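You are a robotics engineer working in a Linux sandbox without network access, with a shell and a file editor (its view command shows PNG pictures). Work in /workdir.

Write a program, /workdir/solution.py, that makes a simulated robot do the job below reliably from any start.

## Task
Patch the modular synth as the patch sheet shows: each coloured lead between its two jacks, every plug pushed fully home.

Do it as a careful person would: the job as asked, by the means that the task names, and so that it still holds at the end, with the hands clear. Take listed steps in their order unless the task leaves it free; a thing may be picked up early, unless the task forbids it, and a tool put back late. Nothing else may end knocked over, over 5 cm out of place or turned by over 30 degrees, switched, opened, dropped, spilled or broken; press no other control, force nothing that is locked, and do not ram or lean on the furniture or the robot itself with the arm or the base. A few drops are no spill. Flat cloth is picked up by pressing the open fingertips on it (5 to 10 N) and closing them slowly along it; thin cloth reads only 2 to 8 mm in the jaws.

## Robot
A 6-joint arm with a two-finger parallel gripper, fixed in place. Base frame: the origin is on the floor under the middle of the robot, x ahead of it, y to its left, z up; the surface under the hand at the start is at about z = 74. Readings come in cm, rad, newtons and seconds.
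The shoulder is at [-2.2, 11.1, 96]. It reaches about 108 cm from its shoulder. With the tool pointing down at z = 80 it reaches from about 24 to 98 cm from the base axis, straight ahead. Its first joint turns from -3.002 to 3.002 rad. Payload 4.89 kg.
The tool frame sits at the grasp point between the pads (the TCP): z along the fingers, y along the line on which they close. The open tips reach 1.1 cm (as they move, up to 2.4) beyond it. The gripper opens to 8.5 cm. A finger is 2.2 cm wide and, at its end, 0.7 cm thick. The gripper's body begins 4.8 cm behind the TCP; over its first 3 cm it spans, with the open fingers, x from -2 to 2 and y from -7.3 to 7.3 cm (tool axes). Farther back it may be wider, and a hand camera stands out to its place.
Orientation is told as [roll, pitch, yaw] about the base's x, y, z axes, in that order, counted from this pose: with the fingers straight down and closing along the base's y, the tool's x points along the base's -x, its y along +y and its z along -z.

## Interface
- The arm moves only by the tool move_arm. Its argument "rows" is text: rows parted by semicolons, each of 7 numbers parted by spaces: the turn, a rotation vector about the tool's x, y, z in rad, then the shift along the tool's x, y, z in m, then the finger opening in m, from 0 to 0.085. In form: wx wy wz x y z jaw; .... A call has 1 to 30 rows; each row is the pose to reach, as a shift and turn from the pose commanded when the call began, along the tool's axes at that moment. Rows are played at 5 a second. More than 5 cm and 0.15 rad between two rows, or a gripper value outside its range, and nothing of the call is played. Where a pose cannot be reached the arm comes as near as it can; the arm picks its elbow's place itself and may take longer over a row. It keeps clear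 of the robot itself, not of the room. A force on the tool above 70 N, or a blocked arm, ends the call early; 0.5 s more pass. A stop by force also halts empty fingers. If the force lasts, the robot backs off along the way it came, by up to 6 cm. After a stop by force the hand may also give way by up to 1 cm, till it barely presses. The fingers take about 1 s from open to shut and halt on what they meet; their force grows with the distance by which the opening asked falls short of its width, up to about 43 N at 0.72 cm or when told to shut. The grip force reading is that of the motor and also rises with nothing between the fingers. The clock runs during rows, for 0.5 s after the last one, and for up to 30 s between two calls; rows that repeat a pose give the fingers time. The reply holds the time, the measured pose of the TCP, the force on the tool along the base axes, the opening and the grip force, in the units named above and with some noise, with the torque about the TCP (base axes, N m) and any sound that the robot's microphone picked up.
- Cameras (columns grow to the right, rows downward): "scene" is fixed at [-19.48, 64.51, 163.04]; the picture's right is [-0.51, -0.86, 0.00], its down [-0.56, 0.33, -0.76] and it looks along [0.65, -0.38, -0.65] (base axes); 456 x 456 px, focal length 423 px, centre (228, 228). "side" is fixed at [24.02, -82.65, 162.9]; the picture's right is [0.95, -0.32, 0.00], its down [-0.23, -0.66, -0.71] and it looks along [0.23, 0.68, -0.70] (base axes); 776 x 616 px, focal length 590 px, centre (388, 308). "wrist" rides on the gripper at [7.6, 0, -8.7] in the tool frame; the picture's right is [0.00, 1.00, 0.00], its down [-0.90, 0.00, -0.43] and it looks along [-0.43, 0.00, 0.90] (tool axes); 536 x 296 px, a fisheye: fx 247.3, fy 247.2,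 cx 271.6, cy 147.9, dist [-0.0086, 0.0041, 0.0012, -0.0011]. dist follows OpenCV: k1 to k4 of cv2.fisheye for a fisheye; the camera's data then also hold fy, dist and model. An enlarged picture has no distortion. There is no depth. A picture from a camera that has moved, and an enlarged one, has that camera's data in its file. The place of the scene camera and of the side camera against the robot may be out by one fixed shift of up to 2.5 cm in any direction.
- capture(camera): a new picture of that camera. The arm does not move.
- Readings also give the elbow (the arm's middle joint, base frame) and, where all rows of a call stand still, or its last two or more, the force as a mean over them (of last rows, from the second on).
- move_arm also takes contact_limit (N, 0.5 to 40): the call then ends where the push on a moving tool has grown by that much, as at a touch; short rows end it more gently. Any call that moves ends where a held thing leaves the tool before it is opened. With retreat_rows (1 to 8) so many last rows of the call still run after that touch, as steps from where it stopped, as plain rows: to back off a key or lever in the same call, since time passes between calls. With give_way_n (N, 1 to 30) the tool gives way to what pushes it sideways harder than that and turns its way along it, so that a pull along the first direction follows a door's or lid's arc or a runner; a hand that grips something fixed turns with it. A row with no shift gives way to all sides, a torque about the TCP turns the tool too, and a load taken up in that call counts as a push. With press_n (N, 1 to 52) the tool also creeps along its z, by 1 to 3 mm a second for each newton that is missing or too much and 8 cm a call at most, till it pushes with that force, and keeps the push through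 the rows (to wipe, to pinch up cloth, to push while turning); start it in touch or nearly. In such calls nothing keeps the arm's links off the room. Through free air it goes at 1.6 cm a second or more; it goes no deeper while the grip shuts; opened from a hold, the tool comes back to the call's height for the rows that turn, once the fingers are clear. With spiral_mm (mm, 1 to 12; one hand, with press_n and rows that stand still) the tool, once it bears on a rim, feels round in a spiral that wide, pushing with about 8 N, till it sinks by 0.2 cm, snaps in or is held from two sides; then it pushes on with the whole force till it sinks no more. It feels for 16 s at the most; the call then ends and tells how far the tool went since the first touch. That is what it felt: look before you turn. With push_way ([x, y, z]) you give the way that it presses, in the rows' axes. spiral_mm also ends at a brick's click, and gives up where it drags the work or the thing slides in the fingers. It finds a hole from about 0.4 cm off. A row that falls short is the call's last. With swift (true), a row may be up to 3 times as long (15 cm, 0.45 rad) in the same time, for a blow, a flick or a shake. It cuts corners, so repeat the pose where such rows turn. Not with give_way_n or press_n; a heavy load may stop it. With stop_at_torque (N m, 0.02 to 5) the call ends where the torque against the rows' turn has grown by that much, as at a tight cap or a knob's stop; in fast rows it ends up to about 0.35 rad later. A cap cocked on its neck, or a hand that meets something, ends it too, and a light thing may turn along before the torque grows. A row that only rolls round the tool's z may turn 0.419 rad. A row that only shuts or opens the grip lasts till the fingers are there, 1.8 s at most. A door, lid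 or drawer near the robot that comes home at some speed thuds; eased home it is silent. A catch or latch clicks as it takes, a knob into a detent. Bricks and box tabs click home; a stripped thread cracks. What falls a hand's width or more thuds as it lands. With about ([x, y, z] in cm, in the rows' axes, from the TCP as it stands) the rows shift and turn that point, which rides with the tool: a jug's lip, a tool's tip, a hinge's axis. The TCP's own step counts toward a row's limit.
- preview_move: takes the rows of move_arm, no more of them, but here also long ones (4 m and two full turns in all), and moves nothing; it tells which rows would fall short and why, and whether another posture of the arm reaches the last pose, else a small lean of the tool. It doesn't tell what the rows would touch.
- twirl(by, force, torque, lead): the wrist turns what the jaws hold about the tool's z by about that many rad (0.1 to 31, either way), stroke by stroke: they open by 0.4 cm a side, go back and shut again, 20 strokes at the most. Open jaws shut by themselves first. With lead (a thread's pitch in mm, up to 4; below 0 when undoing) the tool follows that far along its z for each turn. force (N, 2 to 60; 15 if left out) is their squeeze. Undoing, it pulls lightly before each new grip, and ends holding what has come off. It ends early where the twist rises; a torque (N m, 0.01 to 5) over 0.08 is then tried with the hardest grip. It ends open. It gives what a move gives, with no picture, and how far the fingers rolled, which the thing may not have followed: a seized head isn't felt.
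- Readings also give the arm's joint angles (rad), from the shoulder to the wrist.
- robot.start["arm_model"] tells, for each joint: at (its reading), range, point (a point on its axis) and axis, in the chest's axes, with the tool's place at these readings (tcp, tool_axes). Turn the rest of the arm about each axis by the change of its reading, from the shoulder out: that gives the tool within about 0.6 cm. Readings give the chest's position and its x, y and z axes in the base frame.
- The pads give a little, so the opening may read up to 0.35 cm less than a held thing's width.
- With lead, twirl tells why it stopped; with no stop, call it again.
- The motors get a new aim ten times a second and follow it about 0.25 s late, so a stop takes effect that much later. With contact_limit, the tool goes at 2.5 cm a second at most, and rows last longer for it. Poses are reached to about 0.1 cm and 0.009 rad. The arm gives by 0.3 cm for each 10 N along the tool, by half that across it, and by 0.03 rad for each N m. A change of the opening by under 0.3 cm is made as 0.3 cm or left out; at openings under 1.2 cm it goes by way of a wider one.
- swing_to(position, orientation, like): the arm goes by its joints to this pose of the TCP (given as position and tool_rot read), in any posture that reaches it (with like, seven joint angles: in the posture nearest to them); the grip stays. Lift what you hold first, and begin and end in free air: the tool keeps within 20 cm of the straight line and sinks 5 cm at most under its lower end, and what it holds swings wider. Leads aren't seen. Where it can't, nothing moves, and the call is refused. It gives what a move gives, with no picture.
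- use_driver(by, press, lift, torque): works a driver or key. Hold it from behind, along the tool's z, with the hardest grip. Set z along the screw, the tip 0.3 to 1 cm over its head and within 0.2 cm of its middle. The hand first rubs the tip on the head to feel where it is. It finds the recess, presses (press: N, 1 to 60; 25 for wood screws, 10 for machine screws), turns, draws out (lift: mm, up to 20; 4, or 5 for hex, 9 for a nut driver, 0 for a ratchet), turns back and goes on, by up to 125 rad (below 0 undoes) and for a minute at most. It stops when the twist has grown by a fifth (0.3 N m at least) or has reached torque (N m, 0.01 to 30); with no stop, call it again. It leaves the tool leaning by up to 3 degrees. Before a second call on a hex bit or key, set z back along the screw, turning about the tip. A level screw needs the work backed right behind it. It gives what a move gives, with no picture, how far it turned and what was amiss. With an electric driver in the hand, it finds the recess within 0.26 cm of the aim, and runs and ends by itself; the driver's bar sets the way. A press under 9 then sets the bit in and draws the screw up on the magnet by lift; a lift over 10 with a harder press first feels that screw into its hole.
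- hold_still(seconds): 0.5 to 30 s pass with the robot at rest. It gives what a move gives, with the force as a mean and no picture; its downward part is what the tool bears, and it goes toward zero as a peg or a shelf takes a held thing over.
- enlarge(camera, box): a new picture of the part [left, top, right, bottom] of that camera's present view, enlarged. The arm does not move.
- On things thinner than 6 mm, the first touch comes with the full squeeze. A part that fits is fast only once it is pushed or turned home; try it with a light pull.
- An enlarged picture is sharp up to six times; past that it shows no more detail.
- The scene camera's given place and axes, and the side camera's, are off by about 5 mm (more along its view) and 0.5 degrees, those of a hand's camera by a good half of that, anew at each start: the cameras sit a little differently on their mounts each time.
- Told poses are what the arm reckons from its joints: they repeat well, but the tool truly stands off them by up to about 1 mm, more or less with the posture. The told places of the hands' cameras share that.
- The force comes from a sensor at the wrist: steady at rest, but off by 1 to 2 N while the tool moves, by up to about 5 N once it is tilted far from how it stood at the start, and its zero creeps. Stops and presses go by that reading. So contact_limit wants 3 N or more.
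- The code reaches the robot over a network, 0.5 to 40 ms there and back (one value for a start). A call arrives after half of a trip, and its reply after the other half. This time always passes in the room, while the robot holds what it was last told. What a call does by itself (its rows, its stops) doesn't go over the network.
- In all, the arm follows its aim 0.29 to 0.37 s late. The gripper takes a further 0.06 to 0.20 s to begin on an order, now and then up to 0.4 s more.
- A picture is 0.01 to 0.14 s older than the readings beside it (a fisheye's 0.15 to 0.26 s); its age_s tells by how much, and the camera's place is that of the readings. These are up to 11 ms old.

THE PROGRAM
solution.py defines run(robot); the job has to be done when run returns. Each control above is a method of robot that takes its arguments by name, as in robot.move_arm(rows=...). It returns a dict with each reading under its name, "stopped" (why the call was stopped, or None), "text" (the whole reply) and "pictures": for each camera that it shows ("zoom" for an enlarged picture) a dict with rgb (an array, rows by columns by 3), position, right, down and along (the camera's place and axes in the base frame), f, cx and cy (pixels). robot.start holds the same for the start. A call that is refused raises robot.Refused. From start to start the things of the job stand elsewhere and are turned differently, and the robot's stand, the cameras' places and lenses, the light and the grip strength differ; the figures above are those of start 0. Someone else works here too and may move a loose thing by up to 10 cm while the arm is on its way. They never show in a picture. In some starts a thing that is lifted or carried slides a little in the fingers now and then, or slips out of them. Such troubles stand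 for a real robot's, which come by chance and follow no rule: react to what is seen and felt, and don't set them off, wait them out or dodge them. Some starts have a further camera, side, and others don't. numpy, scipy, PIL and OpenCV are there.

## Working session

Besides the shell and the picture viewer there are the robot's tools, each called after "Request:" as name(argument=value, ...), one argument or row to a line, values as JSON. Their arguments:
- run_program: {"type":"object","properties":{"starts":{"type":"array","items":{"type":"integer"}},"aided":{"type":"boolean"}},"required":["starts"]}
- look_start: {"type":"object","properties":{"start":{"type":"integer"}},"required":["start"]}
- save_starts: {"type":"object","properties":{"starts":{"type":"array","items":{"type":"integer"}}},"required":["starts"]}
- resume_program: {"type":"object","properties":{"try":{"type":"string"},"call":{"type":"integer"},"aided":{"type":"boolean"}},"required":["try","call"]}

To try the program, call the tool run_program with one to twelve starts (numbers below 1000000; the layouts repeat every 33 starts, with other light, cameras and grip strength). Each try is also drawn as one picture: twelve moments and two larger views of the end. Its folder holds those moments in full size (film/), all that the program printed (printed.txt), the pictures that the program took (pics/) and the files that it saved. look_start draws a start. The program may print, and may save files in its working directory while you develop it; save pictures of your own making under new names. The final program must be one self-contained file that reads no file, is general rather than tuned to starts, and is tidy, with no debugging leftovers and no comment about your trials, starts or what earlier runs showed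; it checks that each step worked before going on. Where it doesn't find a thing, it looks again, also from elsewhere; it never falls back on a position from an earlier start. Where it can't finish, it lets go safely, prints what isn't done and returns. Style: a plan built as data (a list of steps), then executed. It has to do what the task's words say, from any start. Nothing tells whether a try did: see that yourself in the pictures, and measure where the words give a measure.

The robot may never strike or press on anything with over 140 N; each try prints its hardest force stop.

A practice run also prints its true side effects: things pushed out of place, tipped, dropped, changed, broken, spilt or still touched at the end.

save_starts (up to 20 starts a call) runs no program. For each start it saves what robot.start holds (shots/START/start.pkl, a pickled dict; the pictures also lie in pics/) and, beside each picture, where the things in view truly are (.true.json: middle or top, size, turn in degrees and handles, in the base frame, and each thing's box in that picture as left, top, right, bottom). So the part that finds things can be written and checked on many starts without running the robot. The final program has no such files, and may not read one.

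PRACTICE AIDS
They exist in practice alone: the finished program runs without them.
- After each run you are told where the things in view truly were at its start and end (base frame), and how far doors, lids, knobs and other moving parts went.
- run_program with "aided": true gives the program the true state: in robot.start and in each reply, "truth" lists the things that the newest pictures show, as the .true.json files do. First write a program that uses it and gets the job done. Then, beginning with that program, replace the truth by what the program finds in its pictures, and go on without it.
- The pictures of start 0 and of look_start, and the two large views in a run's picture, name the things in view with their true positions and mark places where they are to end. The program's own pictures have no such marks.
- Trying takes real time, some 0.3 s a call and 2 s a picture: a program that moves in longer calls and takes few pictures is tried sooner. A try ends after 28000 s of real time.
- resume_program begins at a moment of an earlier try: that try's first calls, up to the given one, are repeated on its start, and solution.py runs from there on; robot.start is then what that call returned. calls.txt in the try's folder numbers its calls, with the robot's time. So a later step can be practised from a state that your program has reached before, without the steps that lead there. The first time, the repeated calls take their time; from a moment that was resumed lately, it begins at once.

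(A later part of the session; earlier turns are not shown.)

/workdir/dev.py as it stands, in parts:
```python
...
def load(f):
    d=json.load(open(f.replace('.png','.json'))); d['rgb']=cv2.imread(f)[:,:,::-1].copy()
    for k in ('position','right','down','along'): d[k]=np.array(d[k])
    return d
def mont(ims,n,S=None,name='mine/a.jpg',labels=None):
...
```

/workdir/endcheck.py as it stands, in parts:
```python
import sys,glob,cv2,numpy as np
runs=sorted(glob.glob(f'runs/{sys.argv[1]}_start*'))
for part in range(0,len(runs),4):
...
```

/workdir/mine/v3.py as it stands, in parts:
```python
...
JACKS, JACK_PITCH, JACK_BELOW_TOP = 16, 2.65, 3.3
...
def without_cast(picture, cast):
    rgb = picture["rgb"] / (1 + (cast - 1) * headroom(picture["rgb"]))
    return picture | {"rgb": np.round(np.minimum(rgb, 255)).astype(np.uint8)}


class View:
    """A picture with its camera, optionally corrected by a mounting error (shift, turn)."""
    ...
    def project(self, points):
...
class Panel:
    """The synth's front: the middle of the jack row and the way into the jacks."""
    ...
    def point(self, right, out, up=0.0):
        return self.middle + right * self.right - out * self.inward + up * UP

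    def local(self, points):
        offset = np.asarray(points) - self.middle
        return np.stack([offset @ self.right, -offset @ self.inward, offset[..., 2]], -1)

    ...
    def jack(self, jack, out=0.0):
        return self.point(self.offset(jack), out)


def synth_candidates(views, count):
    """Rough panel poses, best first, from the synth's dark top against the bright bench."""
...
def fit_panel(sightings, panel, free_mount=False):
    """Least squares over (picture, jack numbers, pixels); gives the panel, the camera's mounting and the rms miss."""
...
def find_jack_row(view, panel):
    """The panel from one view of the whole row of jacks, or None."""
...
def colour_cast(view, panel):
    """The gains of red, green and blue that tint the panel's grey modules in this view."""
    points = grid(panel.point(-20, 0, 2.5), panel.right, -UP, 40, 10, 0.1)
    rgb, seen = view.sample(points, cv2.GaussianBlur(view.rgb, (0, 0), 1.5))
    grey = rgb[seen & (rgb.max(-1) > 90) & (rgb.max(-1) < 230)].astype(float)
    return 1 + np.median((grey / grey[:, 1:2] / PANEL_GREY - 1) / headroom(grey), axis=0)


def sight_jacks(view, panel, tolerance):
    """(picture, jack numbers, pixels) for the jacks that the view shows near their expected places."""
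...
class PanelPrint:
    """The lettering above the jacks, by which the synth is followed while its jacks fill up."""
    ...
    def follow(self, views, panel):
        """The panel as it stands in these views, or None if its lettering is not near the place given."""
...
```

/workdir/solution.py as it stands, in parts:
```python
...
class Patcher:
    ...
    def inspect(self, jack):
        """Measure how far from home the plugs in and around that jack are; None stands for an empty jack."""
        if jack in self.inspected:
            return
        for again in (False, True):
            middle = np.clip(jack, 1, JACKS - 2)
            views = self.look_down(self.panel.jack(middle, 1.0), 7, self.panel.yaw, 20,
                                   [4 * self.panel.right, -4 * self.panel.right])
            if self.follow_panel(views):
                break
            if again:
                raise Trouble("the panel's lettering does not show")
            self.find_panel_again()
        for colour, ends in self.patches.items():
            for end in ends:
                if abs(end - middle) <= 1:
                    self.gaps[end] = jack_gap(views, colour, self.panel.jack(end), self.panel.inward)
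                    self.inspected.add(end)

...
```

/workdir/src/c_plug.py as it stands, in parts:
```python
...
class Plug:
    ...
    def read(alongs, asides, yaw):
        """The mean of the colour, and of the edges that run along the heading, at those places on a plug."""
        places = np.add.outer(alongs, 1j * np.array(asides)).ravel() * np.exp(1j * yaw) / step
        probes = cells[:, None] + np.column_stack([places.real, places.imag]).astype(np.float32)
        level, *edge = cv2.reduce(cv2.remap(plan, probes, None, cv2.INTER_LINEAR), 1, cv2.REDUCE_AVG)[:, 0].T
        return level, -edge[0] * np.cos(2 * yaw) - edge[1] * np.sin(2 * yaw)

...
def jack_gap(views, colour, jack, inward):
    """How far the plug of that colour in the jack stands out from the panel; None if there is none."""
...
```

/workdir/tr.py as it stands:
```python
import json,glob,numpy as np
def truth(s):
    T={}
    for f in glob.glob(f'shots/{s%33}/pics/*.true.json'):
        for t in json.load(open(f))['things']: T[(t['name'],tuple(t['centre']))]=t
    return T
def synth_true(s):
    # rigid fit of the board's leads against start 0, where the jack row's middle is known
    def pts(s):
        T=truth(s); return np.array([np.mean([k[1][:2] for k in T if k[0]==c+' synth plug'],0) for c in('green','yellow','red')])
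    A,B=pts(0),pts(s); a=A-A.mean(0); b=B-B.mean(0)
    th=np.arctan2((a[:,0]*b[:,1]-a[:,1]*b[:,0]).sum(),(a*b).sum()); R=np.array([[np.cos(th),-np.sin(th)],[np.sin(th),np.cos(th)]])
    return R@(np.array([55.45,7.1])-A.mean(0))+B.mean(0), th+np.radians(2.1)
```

```bash
cd /workdir && cat > t27.py <<'E'
exec(open('dev.py').read())
r='runs/050_start330025'
Z=sorted(glob.glob(r+'/pics/*_zoom.png'),key=lambda f:int(f.split('/')[-1].split('_')[0]))[-44:]
P=[load(f) for f in Z]
for f,p in zip(Z,P): print(f.split('/')[-1],np.round(p['position'],1),p['rgb'].shape)
E
python3 t27.py; cat runs/050_start330025/calls.txt | awk '{print $4}' | uniq -c | tail -120 | tr '\n' ' ' | sed 's/  */ /g'
```

```text
716_zoom.png [ 72.1   1.6 118.8] (536, 536, 3)
719_zoom.png [ 67.3   7.4 104. ] (536, 536, 3)
721_zoom.png [ 69.4  19.3 103.8] (536, 536, 3)
725_zoom.png [66.9 13.6 92.2] (536, 536, 3)
731_zoom.png [ 51.3  26.1 102.2] (536, 536, 3)
732_zoom.png [ 51.3  26.1 102.2] (536, 536, 3)
753_zoom.png [ 59.   28.2 104.6] (536, 536, 3)
756_zoom.png [ 53.5  33.9 104.7] (536, 536, 3)
758_zoom.png [ 43.9  43.1 104.6] (536, 536, 3)
760_zoom.png [ 38.3  48.8 104.6] (536, 536, 3)
762_zoom.png [ 42.   45.  104.7] (536, 536, 3)
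764_zoom.png [ 47.8  39.5 104.7] (536, 536, 3)
766_zoom.png [ 45.8  41.2 104.6] (536, 536, 3)
768_zoom.png [ 51.5  35.8 104.7] (536, 536, 3)
770_zoom.png [ 49.6  37.5 104.6] (536, 536, 3)
772_zoom.png [ 55.3  32.1 104.7] (536, 536, 3)
774_zoom.png [ 53.3  33.8 104.7] (536, 536, 3)
776_zoom.png [ 59.1  28.3 104.6] (536, 536, 3)
778_zoom.png [ 57.2  30.1 104.7] (536, 536, 3)
780_zoom.png [ 62.8  24.6 104.6] (536, 536, 3)
782_zoom.png [ 61.   26.5 104.8] (536, 536, 3)
784_zoom.png [ 66.7  20.9 104.6] (536, 536, 3)
801_zoom.png [ 66.7  21.  104.6] (536, 536, 3)
803_zoom.png [ 61.   26.4 104.7] (536, 536, 3)
823_zoom.png [ 61.   26.6 104.7] (536, 536, 3)
825_zoom.png [ 66.8  20.9 104.6] (536, 536, 3)
827_zoom.png [ 68.7  19.1 104.7] (536, 536, 3)
829_zoom.png [ 62.9  24.9 104.6] (536, 536, 3)
831_zoom.png [ 44.   43.1 104.6] (536, 536, 3)
833_zoom.png [ 38.3  48.7 104.6] (536, 536, 3)
835_zoom.png [ 42.1  45.  104.6] (536, 536, 3)
837_zoom.png [ 47.8  39.4 104.6] (536, 536, 3)
839_zoom.png [ 45.9  41.4 104.7] (536, 536, 3)
841_zoom.png [ 51.6  35.7 104.6] (536, 536, 3)
843_zoom.png [ 49.8  37.7 104.6] (536, 536, 3)
845_zoom.png [ 55.4  32.1 104.7] (536, 536, 3)
847_zoom.png [ 53.5  34.  104.6] (536, 536, 3)
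849_zoom.png [ 59.3  28.4 104.6] (536, 536, 3)
851_zoom.png [ 57.2  30.2 104.6] (536, 536, 3)
853_zoom.png [ 63.1  24.7 104.7] (536, 536, 3)
855_zoom.png [ 61.1  26.6 104.6] (536, 536, 3)
857_zoom.png [ 66.8  20.9 104.6] (536, 536, 3)
859_zoom.png [ 68.6  19.1 104.6] (536, 536, 3)
861_zoom.png [ 63.   24.7 104.6] (536, 536, 3)
 1 enlarge 3 move_arm 1 enlarge 5 move_arm 2 enlarge 21 move_arm 1 enlarge 1 move_arm 1 enlarge 2 move_arm 1 enlarge 1 move_arm 1 enlarge 1 move_arm 1 enlarge 10 move_arm 1 enlarge 1 move_arm 1 enlarge 2 move_arm 1 enlarge 1 move_arm 1 enlarge 1 move_arm 1 enlarge 3 move_arm 1 enlarge 7 move_arm 2 enlarge 24 move_arm 1 enlarge 1 move_arm 1 enlarge 2 move_arm 1 enlarge 1 move_arm 1 enlarge 1 move_arm 1 enlarge 3 move_arm 1 enlarge 5 move_arm 2 enlarge 20 move_arm 1 enlarge 1 move_arm 1 enlarge 1 move_arm 1 enlarge 1 move_arm 1 enlarge 1 move_arm 1 enlarge 1 move_arm 1 enlarge 1 move_arm 1 enlarge 1 move_arm 1 enlarge 1 move_arm 1 enlarge 1 move_arm 1 enlarge 1 move_arm 1 enlarge 1 move_arm 1 enlarge 1 move_arm 1 enlarge 1 move_arm 1 enlarge 1 move_arm 1 enlarge 1 move_arm 1 enlarge 16 move_arm 1 enlarge 1 move_arm 1 enlarge 18 move_arm 1 enlarge 1 move_arm 1 enlarge 1 move_arm 1 enlarge 1 move_arm 1 enlarge 1 move_arm 1 enlarge 1 move_arm 1 enlarge 1 move_arm 1 enlarge 1 move_arm 1 enlarge 1 move_arm 1 enlarge 1 move_arm 1 enlarge 1 move_arm 1 enlarge 1 move_arm 1 enlarge 1 move_arm 1 enlarge 1 move_arm 1 enlarge 1 move_arm 1 enlarge 1 move_arm 1 enlarge 1 move_arm 1 enlarge 1 move_arm 1 enlarge 1 move_arm 1 enlarge 1 move_arm 1 enlarge 2 move_arm 
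```

```bash
cd /workdir && cat > t27.py <<'E'
exec(open('dev.py').read())
r=sys.argv[1]
Z=sorted(glob.glob(r+'/pics/*_zoom.png'),key=lambda f:int(f.split('/')[-1].split('_')[0]))
num=lambda f:int(f.split('/')[-1].split('_')[0])
views=[View(load(glob.glob(r+f'/pics/000_{n}.png')[0])) for n in ('scene','side') if glob.glob(r+f'/pics/000_{n}.png')]
w=sorted(glob.glob(r+'/pics/*_wrist.png'),key=num)
print([num(f) for f in Z[:12]],[num(f) for f in w[:5]],len(views))
E
python3 t27.py runs/050_start330025; ls runs/050_start330025/pics | head -30; cat tr.py | head -40; ls runs/050_start330025
```

```text
[6, 8, 11, 13, 16, 18, 21, 23, 26, 30, 32, 35] [0, 3] 2
000_scene.json
000_scene.png
000_side.json
000_side.png
000_wrist.json
000_wrist.png
003_wrist.json
003_wrist.png
006_zoom.json
006_zoom.png
008_zoom.json
008_zoom.png
011_zoom.json
011_zoom.png
013_zoom.json
013_zoom.png
016_zoom.json
016_zoom.png
018_zoom.json
018_zoom.png
021_zoom.json
021_zoom.png
023_zoom.json
023_zoom.png
026_zoom.json
026_zoom.png
030_zoom.json
030_zoom.png
032_zoom.json
032_zoom.png
import json,glob,numpy as np
def truth(s):
    T={}
    for f in glob.glob(f'shots/{s%33}/pics/*.true.json'):
        for t in json.load(open(f))['things']: T[(t['name'],tuple(t['centre']))]=t
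    return T
def synth_true(s):
    # rigid fit of the board's leads against start 0, where the jack row's middle is known
    def pts(s):
        T=truth(s); return np.array([np.mean([k[1][:2] for k in T if k[0]==c+' synth plug'],0) for c in('green','yellow','red')])
    A,B=pts(0),pts(s); a=A-A.mean(0); b=B-B.mean(0)
    th=np.arctan2((a[:,0]*b[:,1]-a[:,1]*b[:,0]).sum(),(a*b).sum()); R=np.array([[np.cos(th),-np.sin(th)],[np.sin(th),np.cos(th)]])
    return R@(np.array([55.45,7.1])-A.mean(0))+B.mean(0), th+np.radians(2.1)
calls.txt
film
film.png
pics
printed.txt
solution.py
```

```bash
cd /workdir && cat > t27.py <<'E'
exec(open('dev.py').read())
def calibrate(r):
    num=lambda f:int(f.split('/')[-1].split('_')[0])
    Z=sorted(glob.glob(r+'/pics/*_zoom.png'),key=num)
    views=[View(load(glob.glob(r+f'/pics/000_{n}.png')[0])) for n in ('scene','side') if glob.glob(r+f'/pics/000_{n}.png')]
    pic=load(sorted(glob.glob(r+'/pics/*_wrist.png'),key=num)[1])
    views.append(View(pic|{"rgb":pic["rgb"][:int(pic["cy"]+0.14*pic["f"])]}))
    guess=synth_candidates(views,1)[0]
    for k in range(3):
        v=View(load(Z[k])); panel=find_jack_row(v,guess)
        if panel: break
    S=[sight_jacks(v,panel,0.5)]
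    for f in Z[k+1:k+9]:
        S.append(sight_jacks(View(load(f)),panel,1.2)); panel=fit_panel(S,panel)[0]
    panel,mount,miss=fit_panel(S,panel,True)
    for tol in (1.2,0.5):
        S=[sight_jacks(View(p,mount),panel,tol) for p,_,_ in S]; panel,mount,miss=fit_panel(S,panel,True)
    cast=colour_cast(View(S[0][0],mount),panel)
    return Z,panel,mount,cast,PanelPrint([View(p,mount) for p,_,_ in S[1:4]],panel)
ORDER="blue yellow green blue - red - red green orange yellow purple orange purple pink pink".split()
def final_gaps(r,last=16,crops=None):
    Z,panel,mount,cast,let=calibrate(r)
    out=[]
    Z=Z[-last:]
    for a,b in zip(Z[::2],Z[1::2]):
        V=[View(without_cast(load(f),cast),mount) for f in (a,b)]
        p=next(filter(None,(let.follow(V,Panel(panel.point(0,o),panel.yaw)) for o in (0,-.7,.7,-1.5,-2.5))),None)
        if p is None: out.append((a,None)); continue
        panel=p
        mid=int(round(np.mean([panel.local(v.position)[0] for v in V])/JACK_PITCH+7.5))
        g={j:jack_gap(V,ORDER[j],panel.jack(j),panel.inward) for j in (mid-1,mid,mid+1) if 0<=j<16 and ORDER[j]!='-'}
        out.append((a.split('/')[-1],{j:None if x is None else round(float(x),3) for j,x in g.items()}))
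        if crops is not None and crops[0] in g:
            j=crops[0]
            for v in V:
                c=v.project(panel.jack(j,0.8)).astype(int); im=v.rgb[max(c[1]-70,0):c[1]+70,max(c[0]-70,0):c[0]+70]
                crops[1].append(cv2.resize(im,None,fx=3,fy=3,interpolation=cv2.INTER_CUBIC))
    return out
if __name__=='__main__':
    C=[8,[]]
    for x in final_gaps(sys.argv[1],36,C): print(x)
    mont(C[1],4,400)
E
python3 t27.py runs/050_start330025
```

```text
('758_zoom.png', {0: 0.02, 1: 0.025, 2: 0.025})
('762_zoom.png', {2: 0.006, 3: -0.005})
('766_zoom.png', {5: 0.002})
('770_zoom.png', {7: 0.038, 8: 0.034})
('774_zoom.png', {8: 0.042, 9: 0.03, 10: 0.011})
('778_zoom.png', {10: 0.014, 11: 0.021, 12: 0.003})
('782_zoom.png', {12: 0.039, 13: 0.049, 14: 0.025})
('801_zoom.png', {12: 0.038, 13: 0.045, 14: 0.027})
('823_zoom.png', {12: 0.037, 13: 0.046, 14: 0.023})
('827_zoom.png', {13: 0.024, 14: 0.005, 15: -0.007})
('831_zoom.png', {0: 0.014, 1: 0.019, 2: 0.017})
('835_zoom.png', {2: 0.02, 3: 0.01})
('839_zoom.png', {5: 0.022})
('843_zoom.png', {7: 0.029, 8: 0.009})
('847_zoom.png', {8: 0.048, 9: 0.037, 10: 0.021})
('851_zoom.png', {10: -0.004, 11: 0.005, 12: -0.017})
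('855_zoom.png', {12: 0.031, 13: 0.041, 14: 0.015})
('859_zoom.png', {13: 0.035, 14: 0.017, 15: 0.008})
```

View /workdir/mine/a.jpg

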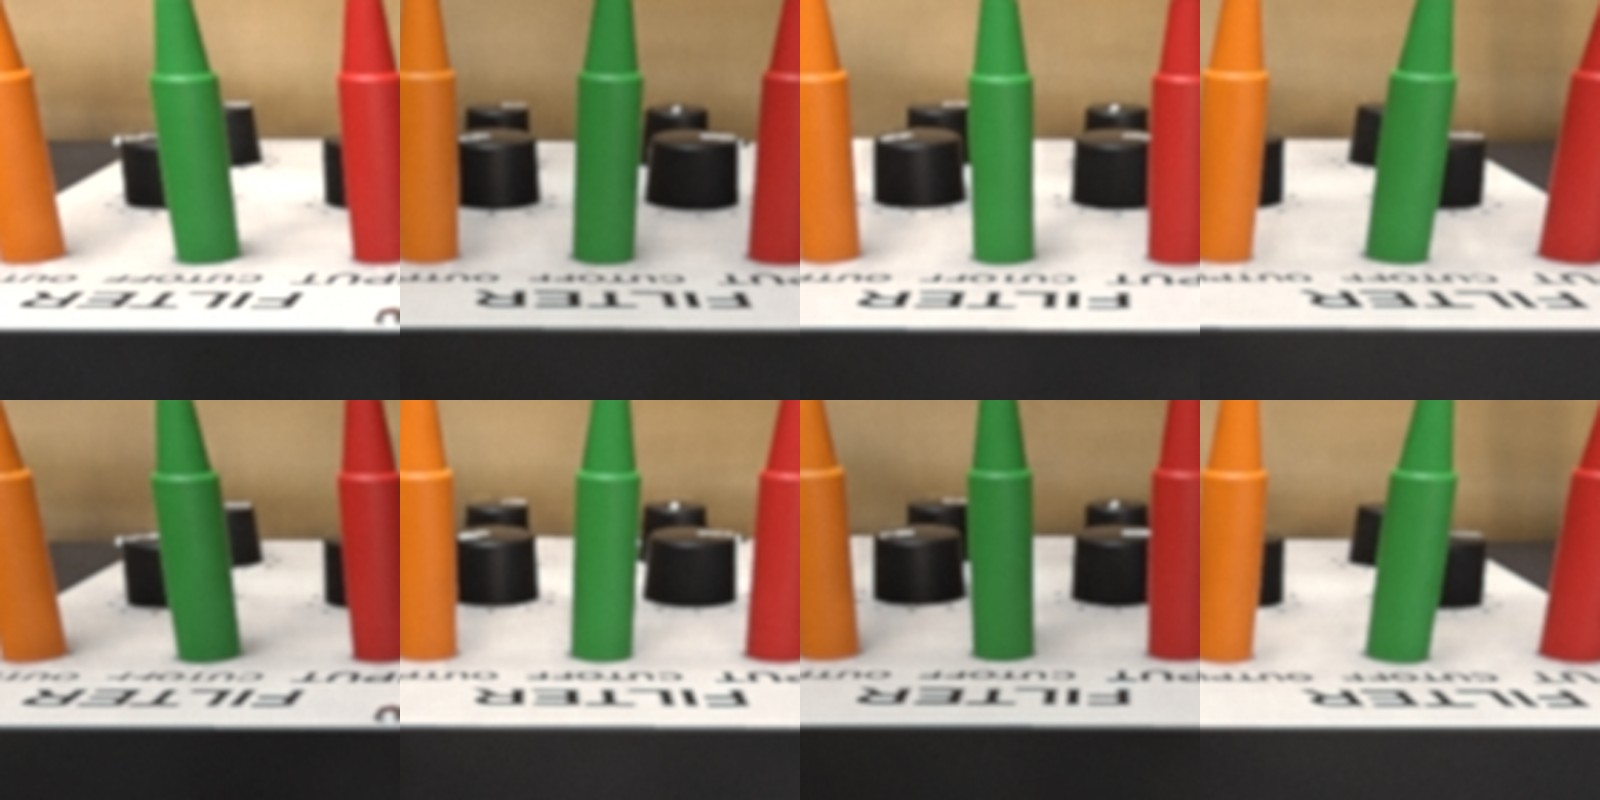

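```bash
cd /workdir && cat > t28.py <<'E'
import sys
from multiprocessing import Pool
src=open('t27.py').read().split("if __name__")[0]
exec(src)
def job(r):
    try: return r,final_gaps(r,16)
    except Exception as e: return r,repr(e)
if __name__=='__main__':
    for r,o in Pool(4).map(job,sorted(glob.glob(f'runs/{sys.argv[1]}_start*'))):
        if isinstance(o,str): print(r,o); continue
        G={}
        for _,g in o:
            for j,x in (g or {}).items(): G.setdefault(j,[]).append(x)
        print(r[-6:],' '.join(f"{j}:"+'/'.join('None' if x is None else f'{x*100:.0f}' for x in G[j]) for j in sorted(G)))
E
nproc; python3 t28.py 050
```

```text
2
330005 0:-2 1:-0 2:-0/-1 3:-2 5:-2 7:1 8:1/-1 9:-0 10:-0/1 11:1 12:0/-2 13:-2/1 14:-2/0 15:-1
330012 0:2 1:1 2:2/0 3:1 5:1 7:2 8:2/4 9:3 10:3/0 11:1 12:0/2 13:2/1 14:2/2 15:2
330013 0:-4 1:-3 2:-1/0 3:-1 5:-1 7:2 8:1/2 9:2 10:1/-2 11:-0 12:0/0 13:1/3 14:0/3 15:2
330014 0:-2 1:0 2:1/-1 3:-4 5:-0 7:1 8:-1/3 9:2 10:0/1 11:0 12:-1/3 13:4/3 14:1/0 15:-1
330015 0:-2 1:1 2:-0/3 3:3 5:2 7:1 8:1/1 9:-0 10:3/0 11:0 12:1/1 13:2/1 14:2/1 15:-0
330016 0:-1 1:0 2:-0/-0 3:-1 5:-1 7:2 8:2/-1 9:-0 10:-1/-2 11:-1 12:-1/0 13:0/1 14:-1/1 15:2
330020 0:-0 1:1 2:2/1 3:0 5:2 7:1 8:1/1 9:1 10:1/2 11:2 12:1/-1 13:-1/1 14:-0/1 15:0
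330022 0:0 1:-1 2:0/-2 3:-2 5:1 7:2 8:2/-0 9:0 10:-0/-1 11:-1 12:-0/0 13:1/-1 14:0/-1 15:-2
330025 0:1 1:2 2:2/2 3:1 5:2 7:3 8:1/5 9:4 10:2/-0 11:0 12:-2/3 13:4/4 14:2/2 15:1
330027 0:-1 1:1 2:0/1 3:-0 5:1 7:3 8:2/2 9:3 10:2/0 11:-0 12:-1/1 13:0/0 14:-0/0 15:-1
330029 0:0 1:-1 2:-1/-0 3:-0 5:2 7:0 8:-0/-1 9:-1 10:0/2 11:2 12:0/-2 13:-2/0 14:-3/-1 15:-2
330030 0:-2 1:-0 2:-0/3 3:0 5:0 7:3 8:2/2 9:2 10:1/-0 11:-1 12:-1/1 13:2/2 14:0/3 15:1
```

```bash
cd /workdir && cp -r src src_old50 && grep -n "abs(end - middle) <= 1" src/*.py && sed -i 's/if abs(end - middle) <= 1:/if abs(end - middle) <= 1 and end not in self.inspected:/' src/*.py && python3 fin.py && diff solution.py final_v3.py; cp solution.py final_v4.py; python3 -m py_compile solution.py && awk 'length>120' solution.py | wc -l; ls runs | sed 's/.*start//' | sort -n | uniq | awk '$1>=400000' | tr '\n' ' '; python3 -c "print(495000%33)"
```

```text
src/f_job.py:256:                if abs(end - middle) <= 1:
unused def run
undefined set()
1469 lines; long: []
1017c1017
<                 if abs(end - middle) <= 1 and end not in self.inspected:
---
>                 if abs(end - middle) <= 1:
0
660007 660010 660017 660018 660019 660021 660023 660024 660026 660028 660031 660032 990000 990001 990002 990003 990004 990005 990006 990008 990009 990011 990025 0
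```

Request:
run_program(
  starts=[495025,495000,495003,495006,495008,495009,495011,495017,495019,495023,495028,495031],
)

```text
start 495025: the program ran to its end; ended at 1571 s after 703 calls; force stops 0; side effects: none; picture: runs/051_start495025/film.png
truly, at the start (base frame, cm): blue synth lead middle [7.6, 64.4, 74.2]; blue synth plug middle [12.1, 73.9, 74.5], turned 100.0 degrees; blue synth plug middle [15.4, 71.4, 74.5], turned 11.0 degrees; yellow synth lead middle [85.8, 10.7, 75.1]; yellow synth plug middle [91.6, 19.4, 75.4], turned 1.0 degrees; yellow synth plug middle [94.6, 16.5, 75.4], turned -32.0 degrees; green synth lead middle [29.7, 66.4, 75.1]; green synth plug middle [35.6, 75.1, 75.4], turned 127.0 degrees; green synth plug middle [38.5, 72.2, 75.4], turned -13.0 degrees; red synth lead middle [49.9, 26.3, 75.1]; red synth plug middle [41.1, 32.1, 75.4], turned -153.0 degrees; red synth plug middle [44.0, 35.1, 75.4], turned -148.0 degrees; orange synth lead middle [102.7, -4.4, 74.2]; orange synth plug middle [107.2, 5.1, 74.5], turned 5.0 degrees; orange synth plug middle [110.6, 2.6, 74.5], turned -25.0 degrees; purple synth lead middle [27.5, 48.5, 75.1]
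truly, at the end (base frame, cm): blue synth lead middle [38.7, 41.3, 82.5]; blue synth plug middle [47.7, 45.1, 84.7], turned -45.0 degrees; blue synth plug middle [42.1, 50.7, 84.7], turned 128.0 degrees; yellow synth lead middle [48.6, 36.5, 83.8]; yellow synth plug middle [44.0, 48.8, 84.7], turned 134.0 degrees; yellow synth plug middle [60.9, 32.1, 84.7], turned 135.0 degrees; green synth lead middle [45.9, 35.6, 82.9]; green synth plug middle [57.2, 35.8, 84.7], turned -46.0 degrees; green synth plug middle [45.9, 47.0, 84.7], turned 138.0 degrees; red synth lead middle [48.0, 33.2, 80.6]; red synth plug middle [51.5, 41.4, 84.7], turned 132.0 degrees; red synth plug middle [55.3, 37.7, 84.7], turned 136.0 degrees; orange synth lead middle [55.4, 24.8, 82.6]; orange synth plug middle [64.7, 28.4, 84.7], turned 109.0 degrees; orange synth plug middle [59.1, 34.0, 84.7], turned 135.0 degrees; purple synth lead middle [58.4, 22.4, 81.1]
All plugs are home.

start 495000: the program ran to its end; ended at 1484 s after 686 calls; force stops 0; side effects: none; picture: runs/051_start495000/film.png
truly, at the start (base frame, cm): blue synth lead middle [67.9, 59.9, 74.2]; blue synth plug middle [76.0, 66.5, 74.5], turned 72.0 degrees; blue synth plug middle [78.0, 62.8, 74.5], turned 28.0 degrees; yellow synth lead middle [59.1, -32.4, 75.1]; yellow synth plug middle [69.3, -29.9, 75.4], turned -34.0 degrees; yellow synth plug middle [69.4, -34.1, 75.4], turned -73.0 degrees; green synth lead middle [56.1, 46.6, 75.1]; green synth plug middle [66.3, 49.0, 75.4], turned 83.0 degrees; green synth plug middle [66.5, 44.8, 75.4], turned -55.0 degrees; red synth lead middle [43.5, 3.6, 75.1]; red synth plug middle [41.0, 13.8, 75.4], turned 163.0 degrees; red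 synth plug middle [45.2, 14.0, 75.4], turned 169.0 degrees; orange synth lead middle [60.6, -54.8, 74.2]; orange synth plug middle [68.9, -48.4, 74.5], turned -23.0 degrees; orange synth plug middle [70.7, -52.2, 74.5], turned -52.0 degrees; purple synth lead middle [42.3, 35.1, 75.1]
truly, at the end (base frame, cm): blue synth lead middle [45.7, 22.3, 82.2]; blue synth plug middle [54.8, 18.9, 84.7], turned -88.0 degrees; blue synth plug middle [54.5, 26.9, 84.7], turned -85.0 degrees; yellow synth lead middle [49.4, 12.0, 83.7]; yellow synth plug middle [54.6, 24.2, 84.7], turned 84.0 degrees; yellow synth plug middle [55.5, 0.4, 84.7], turned 92.0 degrees; green synth lead middle [47.0, 13.2, 82.8]; green synth plug middle [55.3, 5.7, 84.7], turned -89.0 degrees; green synth plug middle [54.7, 21.5, 84.7], turned -86.0 degrees; red synth lead middle [46.8, 10.0, 80.5]; red synth plug middle [55.0, 13.6, 84.7], turned 89.0 degrees; red synth plug middle [55.2, 8.4, 84.7], turned 92.0 degrees; orange synth lead middle [46.5, -1.1, 82.3]; orange synth plug middle [55.7, -4.9, 84.7], turned -81.0 degrees; orange synth plug middle [55.4, 3.0, 84.7], turned 91.0 degrees; purple synth lead middle [47.1, -5.3, 81.0]
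All plugs are home.

start 495003: the program ran to its end; ended at 1484 s after 690 calls; force stops 0; side effects: none; picture: runs/051_start495003/film.png
truly, at the start (base frame, cm): blue synth lead middle [43.8, 57.4, 74.2]; blue synth plug middle [50.3, 65.6, 74.5], turned 84.0 degrees; blue synth plug middle [53.0, 62.3, 74.5], turned 40.0 degrees; yellow synth lead middle [58.1, -32.5, 75.1]; yellow synth plug middle [68.3, -30.4, 75.4], turned -36.0 degrees; yellow synth plug middle [68.3, -34.6, 75.4], turned -74.0 degrees; green synth lead middle [58.0, 46.5, 75.1]; green synth plug middle [68.3, 48.6, 75.4], turned 81.0 degrees; green synth plug middle [68.3, 44.4, 75.4], turned -58.0 degrees; red synth lead middle [43.8, 4.0, 75.1]; red synth plug middle [41.7, 14.3, 75.4], turned 161.0 degrees; red synth plug middle [45.9, 14.3, 75.4], turned 166.0 degrees; orange synth lead middle [57.0, -40.4, 74.2]; orange synth plug middle [67.1, -43.8, 74.5], turned -90.0 degrees; orange synth plug middle [64.6, -47.2, 74.5], turned -117.0 degrees; purple synth lead middle [43.8, 35.6, 75.1]
truly, at the end (base frame, cm): blue synth lead middle [46.5, 22.7, 82.7]; blue synth plug middle [55.6, 18.9, 84.7], turned -90.0 degrees; blue synth plug middle [55.6, 26.9, 84.7], turned 85.0 degrees; yellow synth lead middle [49.9, 12.1, 84.0]; yellow synth plug middle [55.6, 24.2, 84.7], turned 87.0 degrees; yellow synth plug middle [55.6, 0.4, 84.7], turned -91.0 degrees; green synth lead middle [47.7, 13.5, 82.3]; green synth plug middle [55.6, 5.7, 84.7], turned -90.0 degrees; green synth plug middle [55.6, 21.5, 84.7], turned -72.0 degrees; red synth lead middle [47.4, 10.3, 80.6]; red synth plug middle [55.6, 13.6, 84.7], turned 85.0 degrees; red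 synth plug middle [55.6, 8.3, 84.7], turned 90.0 degrees; orange synth lead middle [46.5, -0.5, 82.7]; orange synth plug middle [55.6, -4.9, 84.7], turned 88.0 degrees; orange synth plug middle [55.6, 3.0, 84.7], turned 91.0 degrees; purple synth lead middle [46.9, -4.7, 81.2]
All plugs are home.

start 495006: the program ran to its end; ended at 1520 s after 693 calls; force stops 0; side effects: none; picture: runs/051_start495006/film.png
truly, at the start (base frame, cm): blue synth lead middle [15.5, 70.3, 74.2]; blue synth plug middle [20.2, 79.6, 74.5], turned 95.0 degrees; blue synth plug middle [23.5, 77.0, 74.5], turned 52.0 degrees; yellow synth lead middle [81.7, 7.5, 75.1]; yellow synth plug middle [87.5, 16.2, 75.4], turned 1.0 degrees; yellow synth plug middle [90.5, 13.3, 75.4], turned -32.0 degrees; green synth lead middle [25.8, 63.3, 75.1]; green synth plug middle [31.6, 72.1, 75.4], turned 126.0 degrees; green synth plug middle [34.6, 69.1, 75.4], turned -13.0 degrees; red synth lead middle [45.8, 23.2, 75.1]; red synth plug middle [37.0, 29.0, 75.4], turned -153.0 degrees; red synth plug middle [40.0, 32.0, 75.4], turned -148.0 degrees; orange synth lead middle [82.6, -13.8, 74.2]; orange synth plug middle [91.2, -7.8, 74.5], turned -25.0 degrees; orange synth plug middle [92.9, -11.6, 74.5], turned -54.0 degrees; purple synth lead middle [23.5, 45.5, 75.1]
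truly, at the end (base frame, cm): blue synth lead middle [34.8, 38.3, 82.5]; blue synth plug middle [43.8, 42.2, 84.7], turned -45.0 degrees; blue synth plug middle [38.1, 47.7, 84.7], turned -42.0 degrees; yellow synth lead middle [44.5, 33.4, 83.9]; yellow synth plug middle [40.0, 45.9, 84.7], turned 135.0 degrees; yellow synth plug middle [56.9, 29.1, 84.7], turned -150.0 degrees; green synth lead middle [42.1, 32.7, 82.3]; green synth plug middle [53.2, 32.9, 84.7], turned -44.0 degrees; green synth plug middle [41.9, 44.0, 84.7], turned -34.0 degrees; red synth lead middle [44.1, 30.2, 80.6]; red synth plug middle [47.5, 38.4, 84.7], turned 132.0 degrees; red synth plug middle [51.3, 34.7, 84.7], turned 135.0 degrees; orange synth lead middle [51.4, 21.9, 82.5]; orange synth plug middle [60.7, 25.4, 84.7], turned 133.0 degrees; orange synth plug middle [55.1, 31.0, 84.7], turned 135.0 degrees; purple synth lead middle [54.7, 19.3, 81.0]
All plugs are home.

start 495008: the program ran to its end; ended at 1524 s after 701 calls; force stops 0; side effects: none; picture: runs/051_start495008/film.png
truly, at the start (base frame, cm): blue synth lead middle [-9.4, 76.4, 74.2]; blue synth plug middle [-3.8, 85.3, 74.5], turned 90.0 degrees; blue synth plug middle [-0.8, 82.4, 74.5], turned 47.0 degrees; yellow synth lead middle [71.1, 18.1, 75.1]; yellow synth plug middle [76.9, 26.8, 75.4], turned 1.0 degrees; yellow synth plug middle [79.9, 23.9, 75.4], turned -32.0 degrees; green synth lead middle [15.2, 73.9, 75.1]; green synth plug middle [21.0, 82.7, 75.4], turned 126.0 degrees; green synth plug middle [24.0, 79.7, 75.4], turned -13.0 degrees; red synth lead middle [35.2, 33.8, 75.1]; red synth plug middle [26.4, 39.6, 75.4], turned -153.0 degrees; red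 synth plug middle [29.4, 42.6, 75.4], turned -148.0 degrees; orange synth lead middle [84.4, 7.7, 74.2]; orange synth plug middle [88.3, 17.4, 74.5], turned 8.0 degrees; orange synth plug middle [91.8, 15.1, 74.5], turned -22.0 degrees; purple synth lead middle [12.9, 56.1, 75.1]
truly, at the end (base frame, cm): blue synth lead middle [24.2, 49.1, 82.2]; blue synth plug middle [33.2, 52.8, 84.7], turned -45.0 degrees; blue synth plug middle [27.5, 58.4, 84.7], turned -27.0 degrees; yellow synth lead middle [33.5, 43.7, 82.8]; yellow synth plug middle [46.3, 39.7, 84.7], turned -44.0 degrees; yellow synth plug middle [29.4, 56.5, 84.7], turned 132.0 degrees; green synth lead middle [31.4, 43.1, 82.6]; green synth plug middle [42.5, 43.4, 84.7], turned -45.0 degrees; green synth plug middle [31.3, 54.6, 84.7], turned -40.0 degrees; red synth lead middle [33.3, 40.8, 80.8]; red synth plug middle [36.9, 49.0, 84.7], turned 132.0 degrees; red synth plug middle [40.6, 45.3, 84.7], turned 135.0 degrees; orange synth lead middle [40.8, 32.4, 82.3]; orange synth plug middle [50.0, 35.9, 84.7], turned 130.0 degrees; orange synth plug middle [44.4, 41.5, 84.7], turned 135.0 degrees; purple synth lead middle [43.8, 29.9, 81.1]
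All plugs are home.

start 495009: the program ran to its end; ended at 1453 s after 676 calls; force stops 0; side effects: none; picture: runs/051_start495009/film.png
truly, at the start (base frame, cm): blue synth lead middle [2.9, 67.7, 74.2]; blue synth plug middle [7.0, 77.4, 74.5], turned 99.0 degrees; blue synth plug middle [10.5, 75.0, 74.5], turned 56.0 degrees; yellow synth lead middle [78.2, 11.0, 75.1]; yellow synth plug middle [84.0, 19.8, 75.4], turned 2.0 degrees; yellow synth plug middle [86.9, 16.8, 75.4], turned -32.0 degrees; green synth lead middle [22.3, 66.9, 75.1]; green synth plug middle [28.1, 75.6, 75.4], turned 126.0 degrees; green synth plug middle [31.1, 72.7, 75.4], turned -14.0 degrees; red synth lead middle [42.3, 26.7, 75.1]; red synth plug middle [33.5, 32.6, 75.4], turned -153.0 degrees; red synth plug middle [36.5, 35.5, 75.4], turned -148.0 degrees; orange synth lead middle [75.3, -4.4, 74.2]; orange synth plug middle [84.1, 1.3, 74.5], turned -24.0 degrees; orange synth plug middle [85.6, -2.6, 74.5], turned -55.0 degrees; purple synth lead middle [20.0, 49.1, 75.1]
truly, at the end (base frame, cm): blue synth lead middle [31.1, 41.7, 82.5]; blue synth plug middle [40.1, 45.6, 84.7], turned -45.0 degrees; blue synth plug middle [34.5, 51.1, 84.7], turned -34.0 degrees; yellow synth lead middle [40.9, 36.9, 83.7]; yellow synth plug middle [36.4, 49.2, 84.7], turned 134.0 degrees; yellow synth plug middle [53.2, 32.5, 84.7], turned 135.0 degrees; green synth lead middle [39.0, 36.8, 82.3]; green synth plug middle [38.2, 47.4, 84.7], turned 135.0 degrees; green synth plug middle [49.5, 36.2, 84.7], turned 135.0 degrees; red synth lead middle [40.4, 33.6, 80.5]; red synth plug middle [43.9, 41.8, 84.7], turned 126.0 degrees; red synth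 plug middle [47.6, 38.1, 84.7], turned 136.0 degrees; orange synth lead middle [47.7, 25.2, 82.6]; orange synth plug middle [57.0, 28.8, 84.7], turned -41.0 degrees; orange synth plug middle [51.4, 34.4, 84.7], turned 135.0 degrees; purple synth lead middle [50.8, 22.8, 81.1]
All plugs are home.

start 495011: the program ran to its end; ended at 1496 s after 677 calls; force stops 0; side effects: none; picture: runs/051_start495011/film.png
truly, at the start (base frame, cm): blue synth lead middle [15.7, 86.4, 74.2]; blue synth plug middle [22.2, 94.6, 74.5], turned 84.0 degrees; blue synth plug middle [24.9, 91.4, 74.5], turned 40.0 degrees; yellow synth lead middle [82.4, 14.1, 75.1]; yellow synth plug middle [88.3, 22.8, 75.4], turned 8.0 degrees; yellow synth plug middle [91.2, 19.8, 75.4], turned -30.0 degrees; green synth lead middle [26.9, 70.3, 75.1]; green synth plug middle [32.8, 79.1, 75.4], turned 126.0 degrees; green synth plug middle [35.7, 76.1, 75.4], turned -12.0 degrees; red synth lead middle [46.6, 30.1, 75.1]; red synth plug middle [37.9, 36.0, 75.4], turned -154.0 degrees; red synth plug middle [40.9, 38.9, 75.4], turned -149.0 degrees; orange synth lead middle [94.7, -3.8, 74.2]; orange synth plug middle [98.6, 6.0, 74.5], turned 9.0 degrees; orange synth plug middle [102.1, 3.7, 74.5], turned -21.0 degrees; purple synth lead middle [24.5, 52.6, 75.1]
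truly, at the end (base frame, cm): blue synth lead middle [35.4, 45.3, 82.5]; blue synth plug middle [44.5, 49.0, 84.7], turned -46.0 degrees; blue synth plug middle [39.0, 54.6, 84.7], turned -24.0 degrees; yellow synth lead middle [45.2, 40.1, 83.9]; yellow synth plug middle [40.8, 52.7, 84.7], turned 134.0 degrees; yellow synth plug middle [57.6, 35.8, 84.7], turned -49.0 degrees; green synth lead middle [42.7, 39.5, 82.4]; green synth plug middle [53.8, 39.5, 84.7], turned -45.0 degrees; green synth plug middle [42.7, 50.8, 84.7], turned 12.0 degrees; red synth lead middle [44.8, 37.0, 80.6]; red synth plug middle [48.3, 45.1, 84.7], turned 132.0 degrees; red synth plug middle [52.0, 41.4, 84.7], turned 135.0 degrees; orange synth lead middle [52.1, 28.6, 82.4]; orange synth plug middle [61.3, 32.0, 84.7], turned -17.0 degrees; orange synth plug middle [55.7, 37.6, 84.7], turned 135.0 degrees; purple synth lead middle [55.1, 26.0, 81.1]
All plugs are home.

start 495017: the program ran to its end; ended at 1624 s after 721 calls; force stops 0; side effects: none; picture: runs/051_start495017/film.png
truly, at the start (base frame, cm): blue synth lead middle [1.3, 79.4, 74.2]; blue synth plug middle [6.6, 88.4, 74.5], turned 91.0 degrees; blue synth plug middle [9.7, 85.6, 74.5], turned 48.0 degrees; yellow synth lead middle [81.7, 21.6, 75.1]; yellow synth plug middle [87.5, 30.4, 75.4], turned 10.0 degrees; yellow synth plug middle [90.5, 27.4, 75.4], turned -29.0 degrees; green synth lead middle [25.8, 77.5, 75.1]; green synth plug middle [31.6, 86.2, 75.4], turned 126.0 degrees; green synth plug middle [34.6, 83.3, 75.4], turned -13.0 degrees; red synth lead middle [45.8, 37.4, 75.1]; red synth plug middle [37.0, 43.2, 75.4], turned -154.0 degrees; red synth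 plug middle [40.0, 46.1, 75.4], turned -149.0 degrees; orange synth lead middle [79.7, 8.3, 74.2]; orange synth plug middle [89.0, 13.4, 74.5], turned -44.0 degrees; orange synth plug middle [90.0, 9.3, 74.5], turned -66.0 degrees; purple synth lead middle [23.5, 59.7, 75.1]
truly, at the end (base frame, cm): blue synth lead middle [34.7, 52.5, 82.8]; blue synth plug middle [43.8, 56.4, 84.7], turned -44.0 degrees; blue synth plug middle [38.2, 62.0, 84.7], turned -25.0 degrees; yellow synth lead middle [44.6, 47.6, 83.9]; yellow synth plug middle [40.1, 60.1, 84.7], turned 133.0 degrees; yellow synth plug middle [56.9, 43.3, 84.7], turned 135.0 degrees; green synth lead middle [42.1, 46.9, 82.3]; green synth plug middle [53.1, 47.0, 84.7], turned -44.0 degrees; green synth plug middle [41.9, 58.2, 84.7], turned -39.0 degrees; red synth lead middle [44.0, 44.5, 80.6]; red synth plug middle [47.5, 52.6, 84.7], turned 133.0 degrees; red synth plug middle [51.3, 48.9, 84.7], turned 135.0 degrees; orange synth lead middle [51.2, 36.1, 82.7]; orange synth plug middle [60.6, 39.5, 84.7], turned 127.0 degrees; orange synth plug middle [55.0, 45.1, 84.7], turned 136.0 degrees; purple synth lead middle [54.3, 33.7, 81.1]
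All plugs are home.

start 495019: the program ran to its end; ended at 1492 s after 678 calls; force stops 0; side effects: none; picture: runs/051_start495019/film.png
truly, at the start (base frame, cm): blue synth lead middle [9.8, 89.7, 74.2]; blue synth plug middle [19.0, 94.8, 74.5], turned 61.0 degrees; blue synth plug middle [20.3, 90.8, 74.5], turned 18.0 degrees; yellow synth lead middle [74.7, 14.5, 75.1]; yellow synth plug middle [80.4, 23.3, 75.4], turned 1.0 degrees; yellow synth plug middle [83.4, 20.3, 75.4], turned -32.0 degrees; green synth lead middle [18.7, 70.4, 75.1]; green synth plug middle [24.6, 79.2, 75.4], turned 126.0 degrees; green synth plug middle [27.5, 76.2, 75.4], turned -13.0 degrees; red synth lead middle [38.7, 30.3, 75.1]; red synth plug middle [30.0, 36.1, 75.4], turned -153.0 degrees; red synth plug middle [32.9, 39.1, 75.4], turned -148.0 degrees; orange synth lead middle [74.8, -1.2, 74.2]; orange synth plug middle [82.4, 6.0, 74.5], turned -17.0 degrees; orange synth plug middle [84.6, 2.4, 74.5], turned -46.0 degrees; purple synth lead middle [16.4, 52.6, 75.1]
truly, at the end (base frame, cm): blue synth lead middle [27.7, 45.4, 82.4]; blue synth plug middle [36.6, 49.2, 84.7], turned -45.0 degrees; blue synth plug middle [31.0, 54.8, 84.7], turned -42.0 degrees; yellow synth lead middle [37.4, 40.4, 83.7]; yellow synth plug middle [32.9, 52.9, 84.7], turned 133.0 degrees; yellow synth plug middle [49.8, 36.2, 84.7], turned -48.0 degrees; green synth lead middle [34.9, 39.6, 82.8]; green synth plug middle [46.0, 39.9, 84.7], turned -45.0 degrees; green synth plug middle [34.8, 51.0, 84.7], turned -44.0 degrees; red synth lead middle [37.1, 37.2, 80.5]; red synth plug middle [40.4, 45.4, 84.7], turned 129.0 degrees; red synth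 plug middle [44.2, 41.7, 84.7], turned 135.0 degrees; orange synth lead middle [44.3, 28.7, 82.7]; orange synth plug middle [53.6, 32.4, 84.7], turned -32.0 degrees; orange synth plug middle [47.9, 38.0, 84.7], turned 136.0 degrees; purple synth lead middle [47.3, 27.2, 80.6]
All plugs are home.

start 495023: the program ran to its end; ended at 1707 s after 764 calls; force stops 0; side effects: none; picture: runs/051_start495023/film.png
truly, at the start (base frame, cm): blue synth lead middle [-2.4, 71.4, 74.2]; blue synth plug middle [7.5, 75.0, 74.5], turned -76.0 degrees; blue synth plug middle [8.1, 70.8, 74.5], turned -77.0 degrees; yellow synth lead middle [81.7, 7.5, 75.1]; yellow synth plug middle [90.5, 13.3, 75.4], turned -32.0 degrees; green synth lead middle [25.8, 63.3, 75.1]; green synth plug middle [31.6, 72.1, 75.4], turned 126.0 degrees; green synth plug middle [34.6, 69.1, 75.4], turned -13.0 degrees; red synth lead middle [45.8, 23.2, 75.1]; red synth plug middle [37.0, 29.0, 75.4], turned -153.0 degrees; red synth plug middle [40.0, 32.0, 75.4], turned -148.0 degrees; orange synth lead middle [93.1, -4.7, 74.2]; orange synth plug middle [101.9, 1.0, 74.5], turned -27.0 degrees; orange synth plug middle [103.5, -2.9, 74.5], turned -57.0 degrees; purple synth lead middle [23.5, 45.5, 75.1]; purple synth plug middle [14.7, 51.3, 75.4], turned 102.0 degrees
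truly, at the end (base frame, cm): blue synth lead middle [34.6, 38.3, 82.4]; blue synth plug middle [43.6, 42.1, 84.7], turned -45.0 degrees; blue synth plug middle [38.0, 47.7, 84.7], turned 111.0 degrees; yellow synth lead middle [43.7, 32.6, 83.4]; yellow synth plug middle [56.7, 29.0, 84.7], turned -45.0 degrees; yellow synth plug middle [39.9, 45.8, 84.7], turned 133.0 degrees; green synth lead middle [41.9, 32.6, 82.3]; green synth plug middle [53.0, 32.7, 84.7], turned -45.0 degrees; green synth plug middle [41.8, 43.9, 84.7], turned -23.0 degrees; red synth lead middle [43.9, 30.1, 80.7]; red synth plug middle [47.4, 38.3, 84.7], turned 131.0 degrees; red synth plug middle [51.1, 34.6, 84.7], turned 135.0 degrees; orange synth lead middle [51.3, 21.7, 82.4]; orange synth plug middle [60.5, 25.3, 84.7], turned 134.0 degrees; orange synth plug middle [54.9, 30.9, 84.7], turned 134.0 degrees; purple synth lead middle [54.2, 20.0, 80.5]
All plugs are home.

start 495028: the program ran to its end; ended at 1491 s after 688 calls; force stops 0; side effects: none; picture: runs/051_start495028/film.png
truly, at the start (base frame, cm): blue synth lead middle [1.5, 88.0, 74.2]; blue synth plug middle [1.3, 98.5, 74.5], turned 123.0 degrees; blue synth plug middle [5.4, 97.7, 74.5], turned 80.0 degrees; yellow synth lead middle [71.1, 25.1, 75.1]; yellow synth plug middle [76.9, 33.9, 75.4], turned 1.0 degrees; yellow synth plug middle [79.9, 30.9, 75.4], turned -32.0 degrees; green synth lead middle [15.2, 81.0, 75.1]; green synth plug middle [21.0, 89.8, 75.4], turned 126.0 degrees; green synth plug middle [24.0, 86.8, 75.4], turned -13.0 degrees; red synth lead middle [35.2, 40.9, 75.1]; red synth plug middle [26.4, 46.7, 75.4], turned -153.0 degrees; red synth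 plug middle [29.4, 49.7, 75.4], turned -148.0 degrees; orange synth lead middle [88.2, 6.4, 74.2]; orange synth plug middle [90.8, 16.6, 74.5], turned 14.0 degrees; orange synth plug middle [94.6, 14.8, 74.5], turned -8.0 degrees; purple synth lead middle [12.9, 63.2, 75.1]
truly, at the end (base frame, cm): blue synth lead middle [24.9, 56.4, 81.3]; blue synth plug middle [27.4, 65.4, 84.7], turned 103.0 degrees; blue synth plug middle [33.0, 59.8, 84.7], turned 135.0 degrees; yellow synth lead middle [33.9, 51.2, 83.8]; yellow synth plug middle [29.3, 63.5, 84.7], turned 133.0 degrees; yellow synth plug middle [46.2, 46.8, 84.7], turned 135.0 degrees; green synth lead middle [31.3, 50.3, 82.9]; green synth plug middle [42.4, 50.5, 84.7], turned -46.0 degrees; green synth plug middle [31.2, 61.7, 84.7], turned -44.0 degrees; red synth lead middle [33.4, 47.8, 80.6]; red synth plug middle [36.8, 56.1, 84.7], turned 126.0 degrees; red synth plug middle [40.6, 52.4, 84.7], turned 135.0 degrees; orange synth lead middle [40.6, 39.5, 82.6]; orange synth plug middle [50.0, 43.0, 84.7], turned -43.0 degrees; orange synth plug middle [44.3, 48.6, 84.7], turned 135.0 degrees; purple synth lead middle [43.7, 36.9, 81.2]
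All plugs are home.

start 495031: the program ran to its end; ended at 1542 s after 687 calls; force stops 0; side effects: none; picture: runs/051_start495031/film.png
truly, at the start (base frame, cm): blue synth lead middle [15.0, 85.3, 74.2]; blue synth plug middle [23.9, 90.8, 74.5], turned 64.0 degrees; blue synth plug middle [25.4, 86.9, 74.5], turned 20.0 degrees; yellow synth lead middle [86.3, 18.5, 75.1]; yellow synth plug middle [92.3, 27.1, 75.4], turned -1.0 degrees; yellow synth plug middle [95.2, 24.1, 75.4], turned -33.0 degrees; green synth lead middle [31.5, 75.5, 75.1]; green synth plug middle [37.6, 84.1, 75.4], turned 125.0 degrees; green synth plug middle [40.5, 81.1, 75.4], turned -14.0 degrees; red synth lead middle [50.7, 34.9, 75.1]; red synth plug middle [42.1, 40.9, 75.4], turned -155.0 degrees; red synth plug middle [45.1, 43.9, 75.4], turned -149.0 degrees; orange synth lead middle [95.0, 4.3, 74.2]; orange synth plug middle [103.2, 10.8, 74.5], turned -22.0 degrees; orange synth plug middle [105.1, 7.1, 74.5], turned -51.0 degrees; purple synth lead middle [28.9, 57.7, 75.1]
truly, at the end (base frame, cm): blue synth lead middle [39.8, 50.3, 82.5]; blue synth plug middle [48.9, 54.0, 84.7], turned -46.0 degrees; blue synth plug middle [43.5, 59.7, 84.7], turned -40.0 degrees; yellow synth lead middle [49.6, 45.2, 83.7]; yellow synth plug middle [45.3, 57.7, 84.7], turned 116.0 degrees; yellow synth plug middle [61.8, 40.6, 84.7], turned 134.0 degrees; green synth lead middle [47.0, 44.5, 82.8]; green synth plug middle [58.1, 44.4, 84.7], turned -47.0 degrees; green synth plug middle [47.1, 55.8, 84.7], turned -45.0 degrees; red synth lead middle [49.1, 41.9, 80.5]; red synth plug middle [52.6, 50.1, 84.7], turned -22.0 degrees; red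 synth plug middle [56.3, 46.3, 84.7], turned 134.0 degrees; orange synth lead middle [56.2, 33.6, 82.2]; orange synth plug middle [65.5, 36.8, 84.7], turned 133.0 degrees; orange synth plug middle [60.0, 42.5, 84.7], turned 133.0 degrees; purple synth lead middle [59.2, 31.0, 80.9]
All plugs are home.
```

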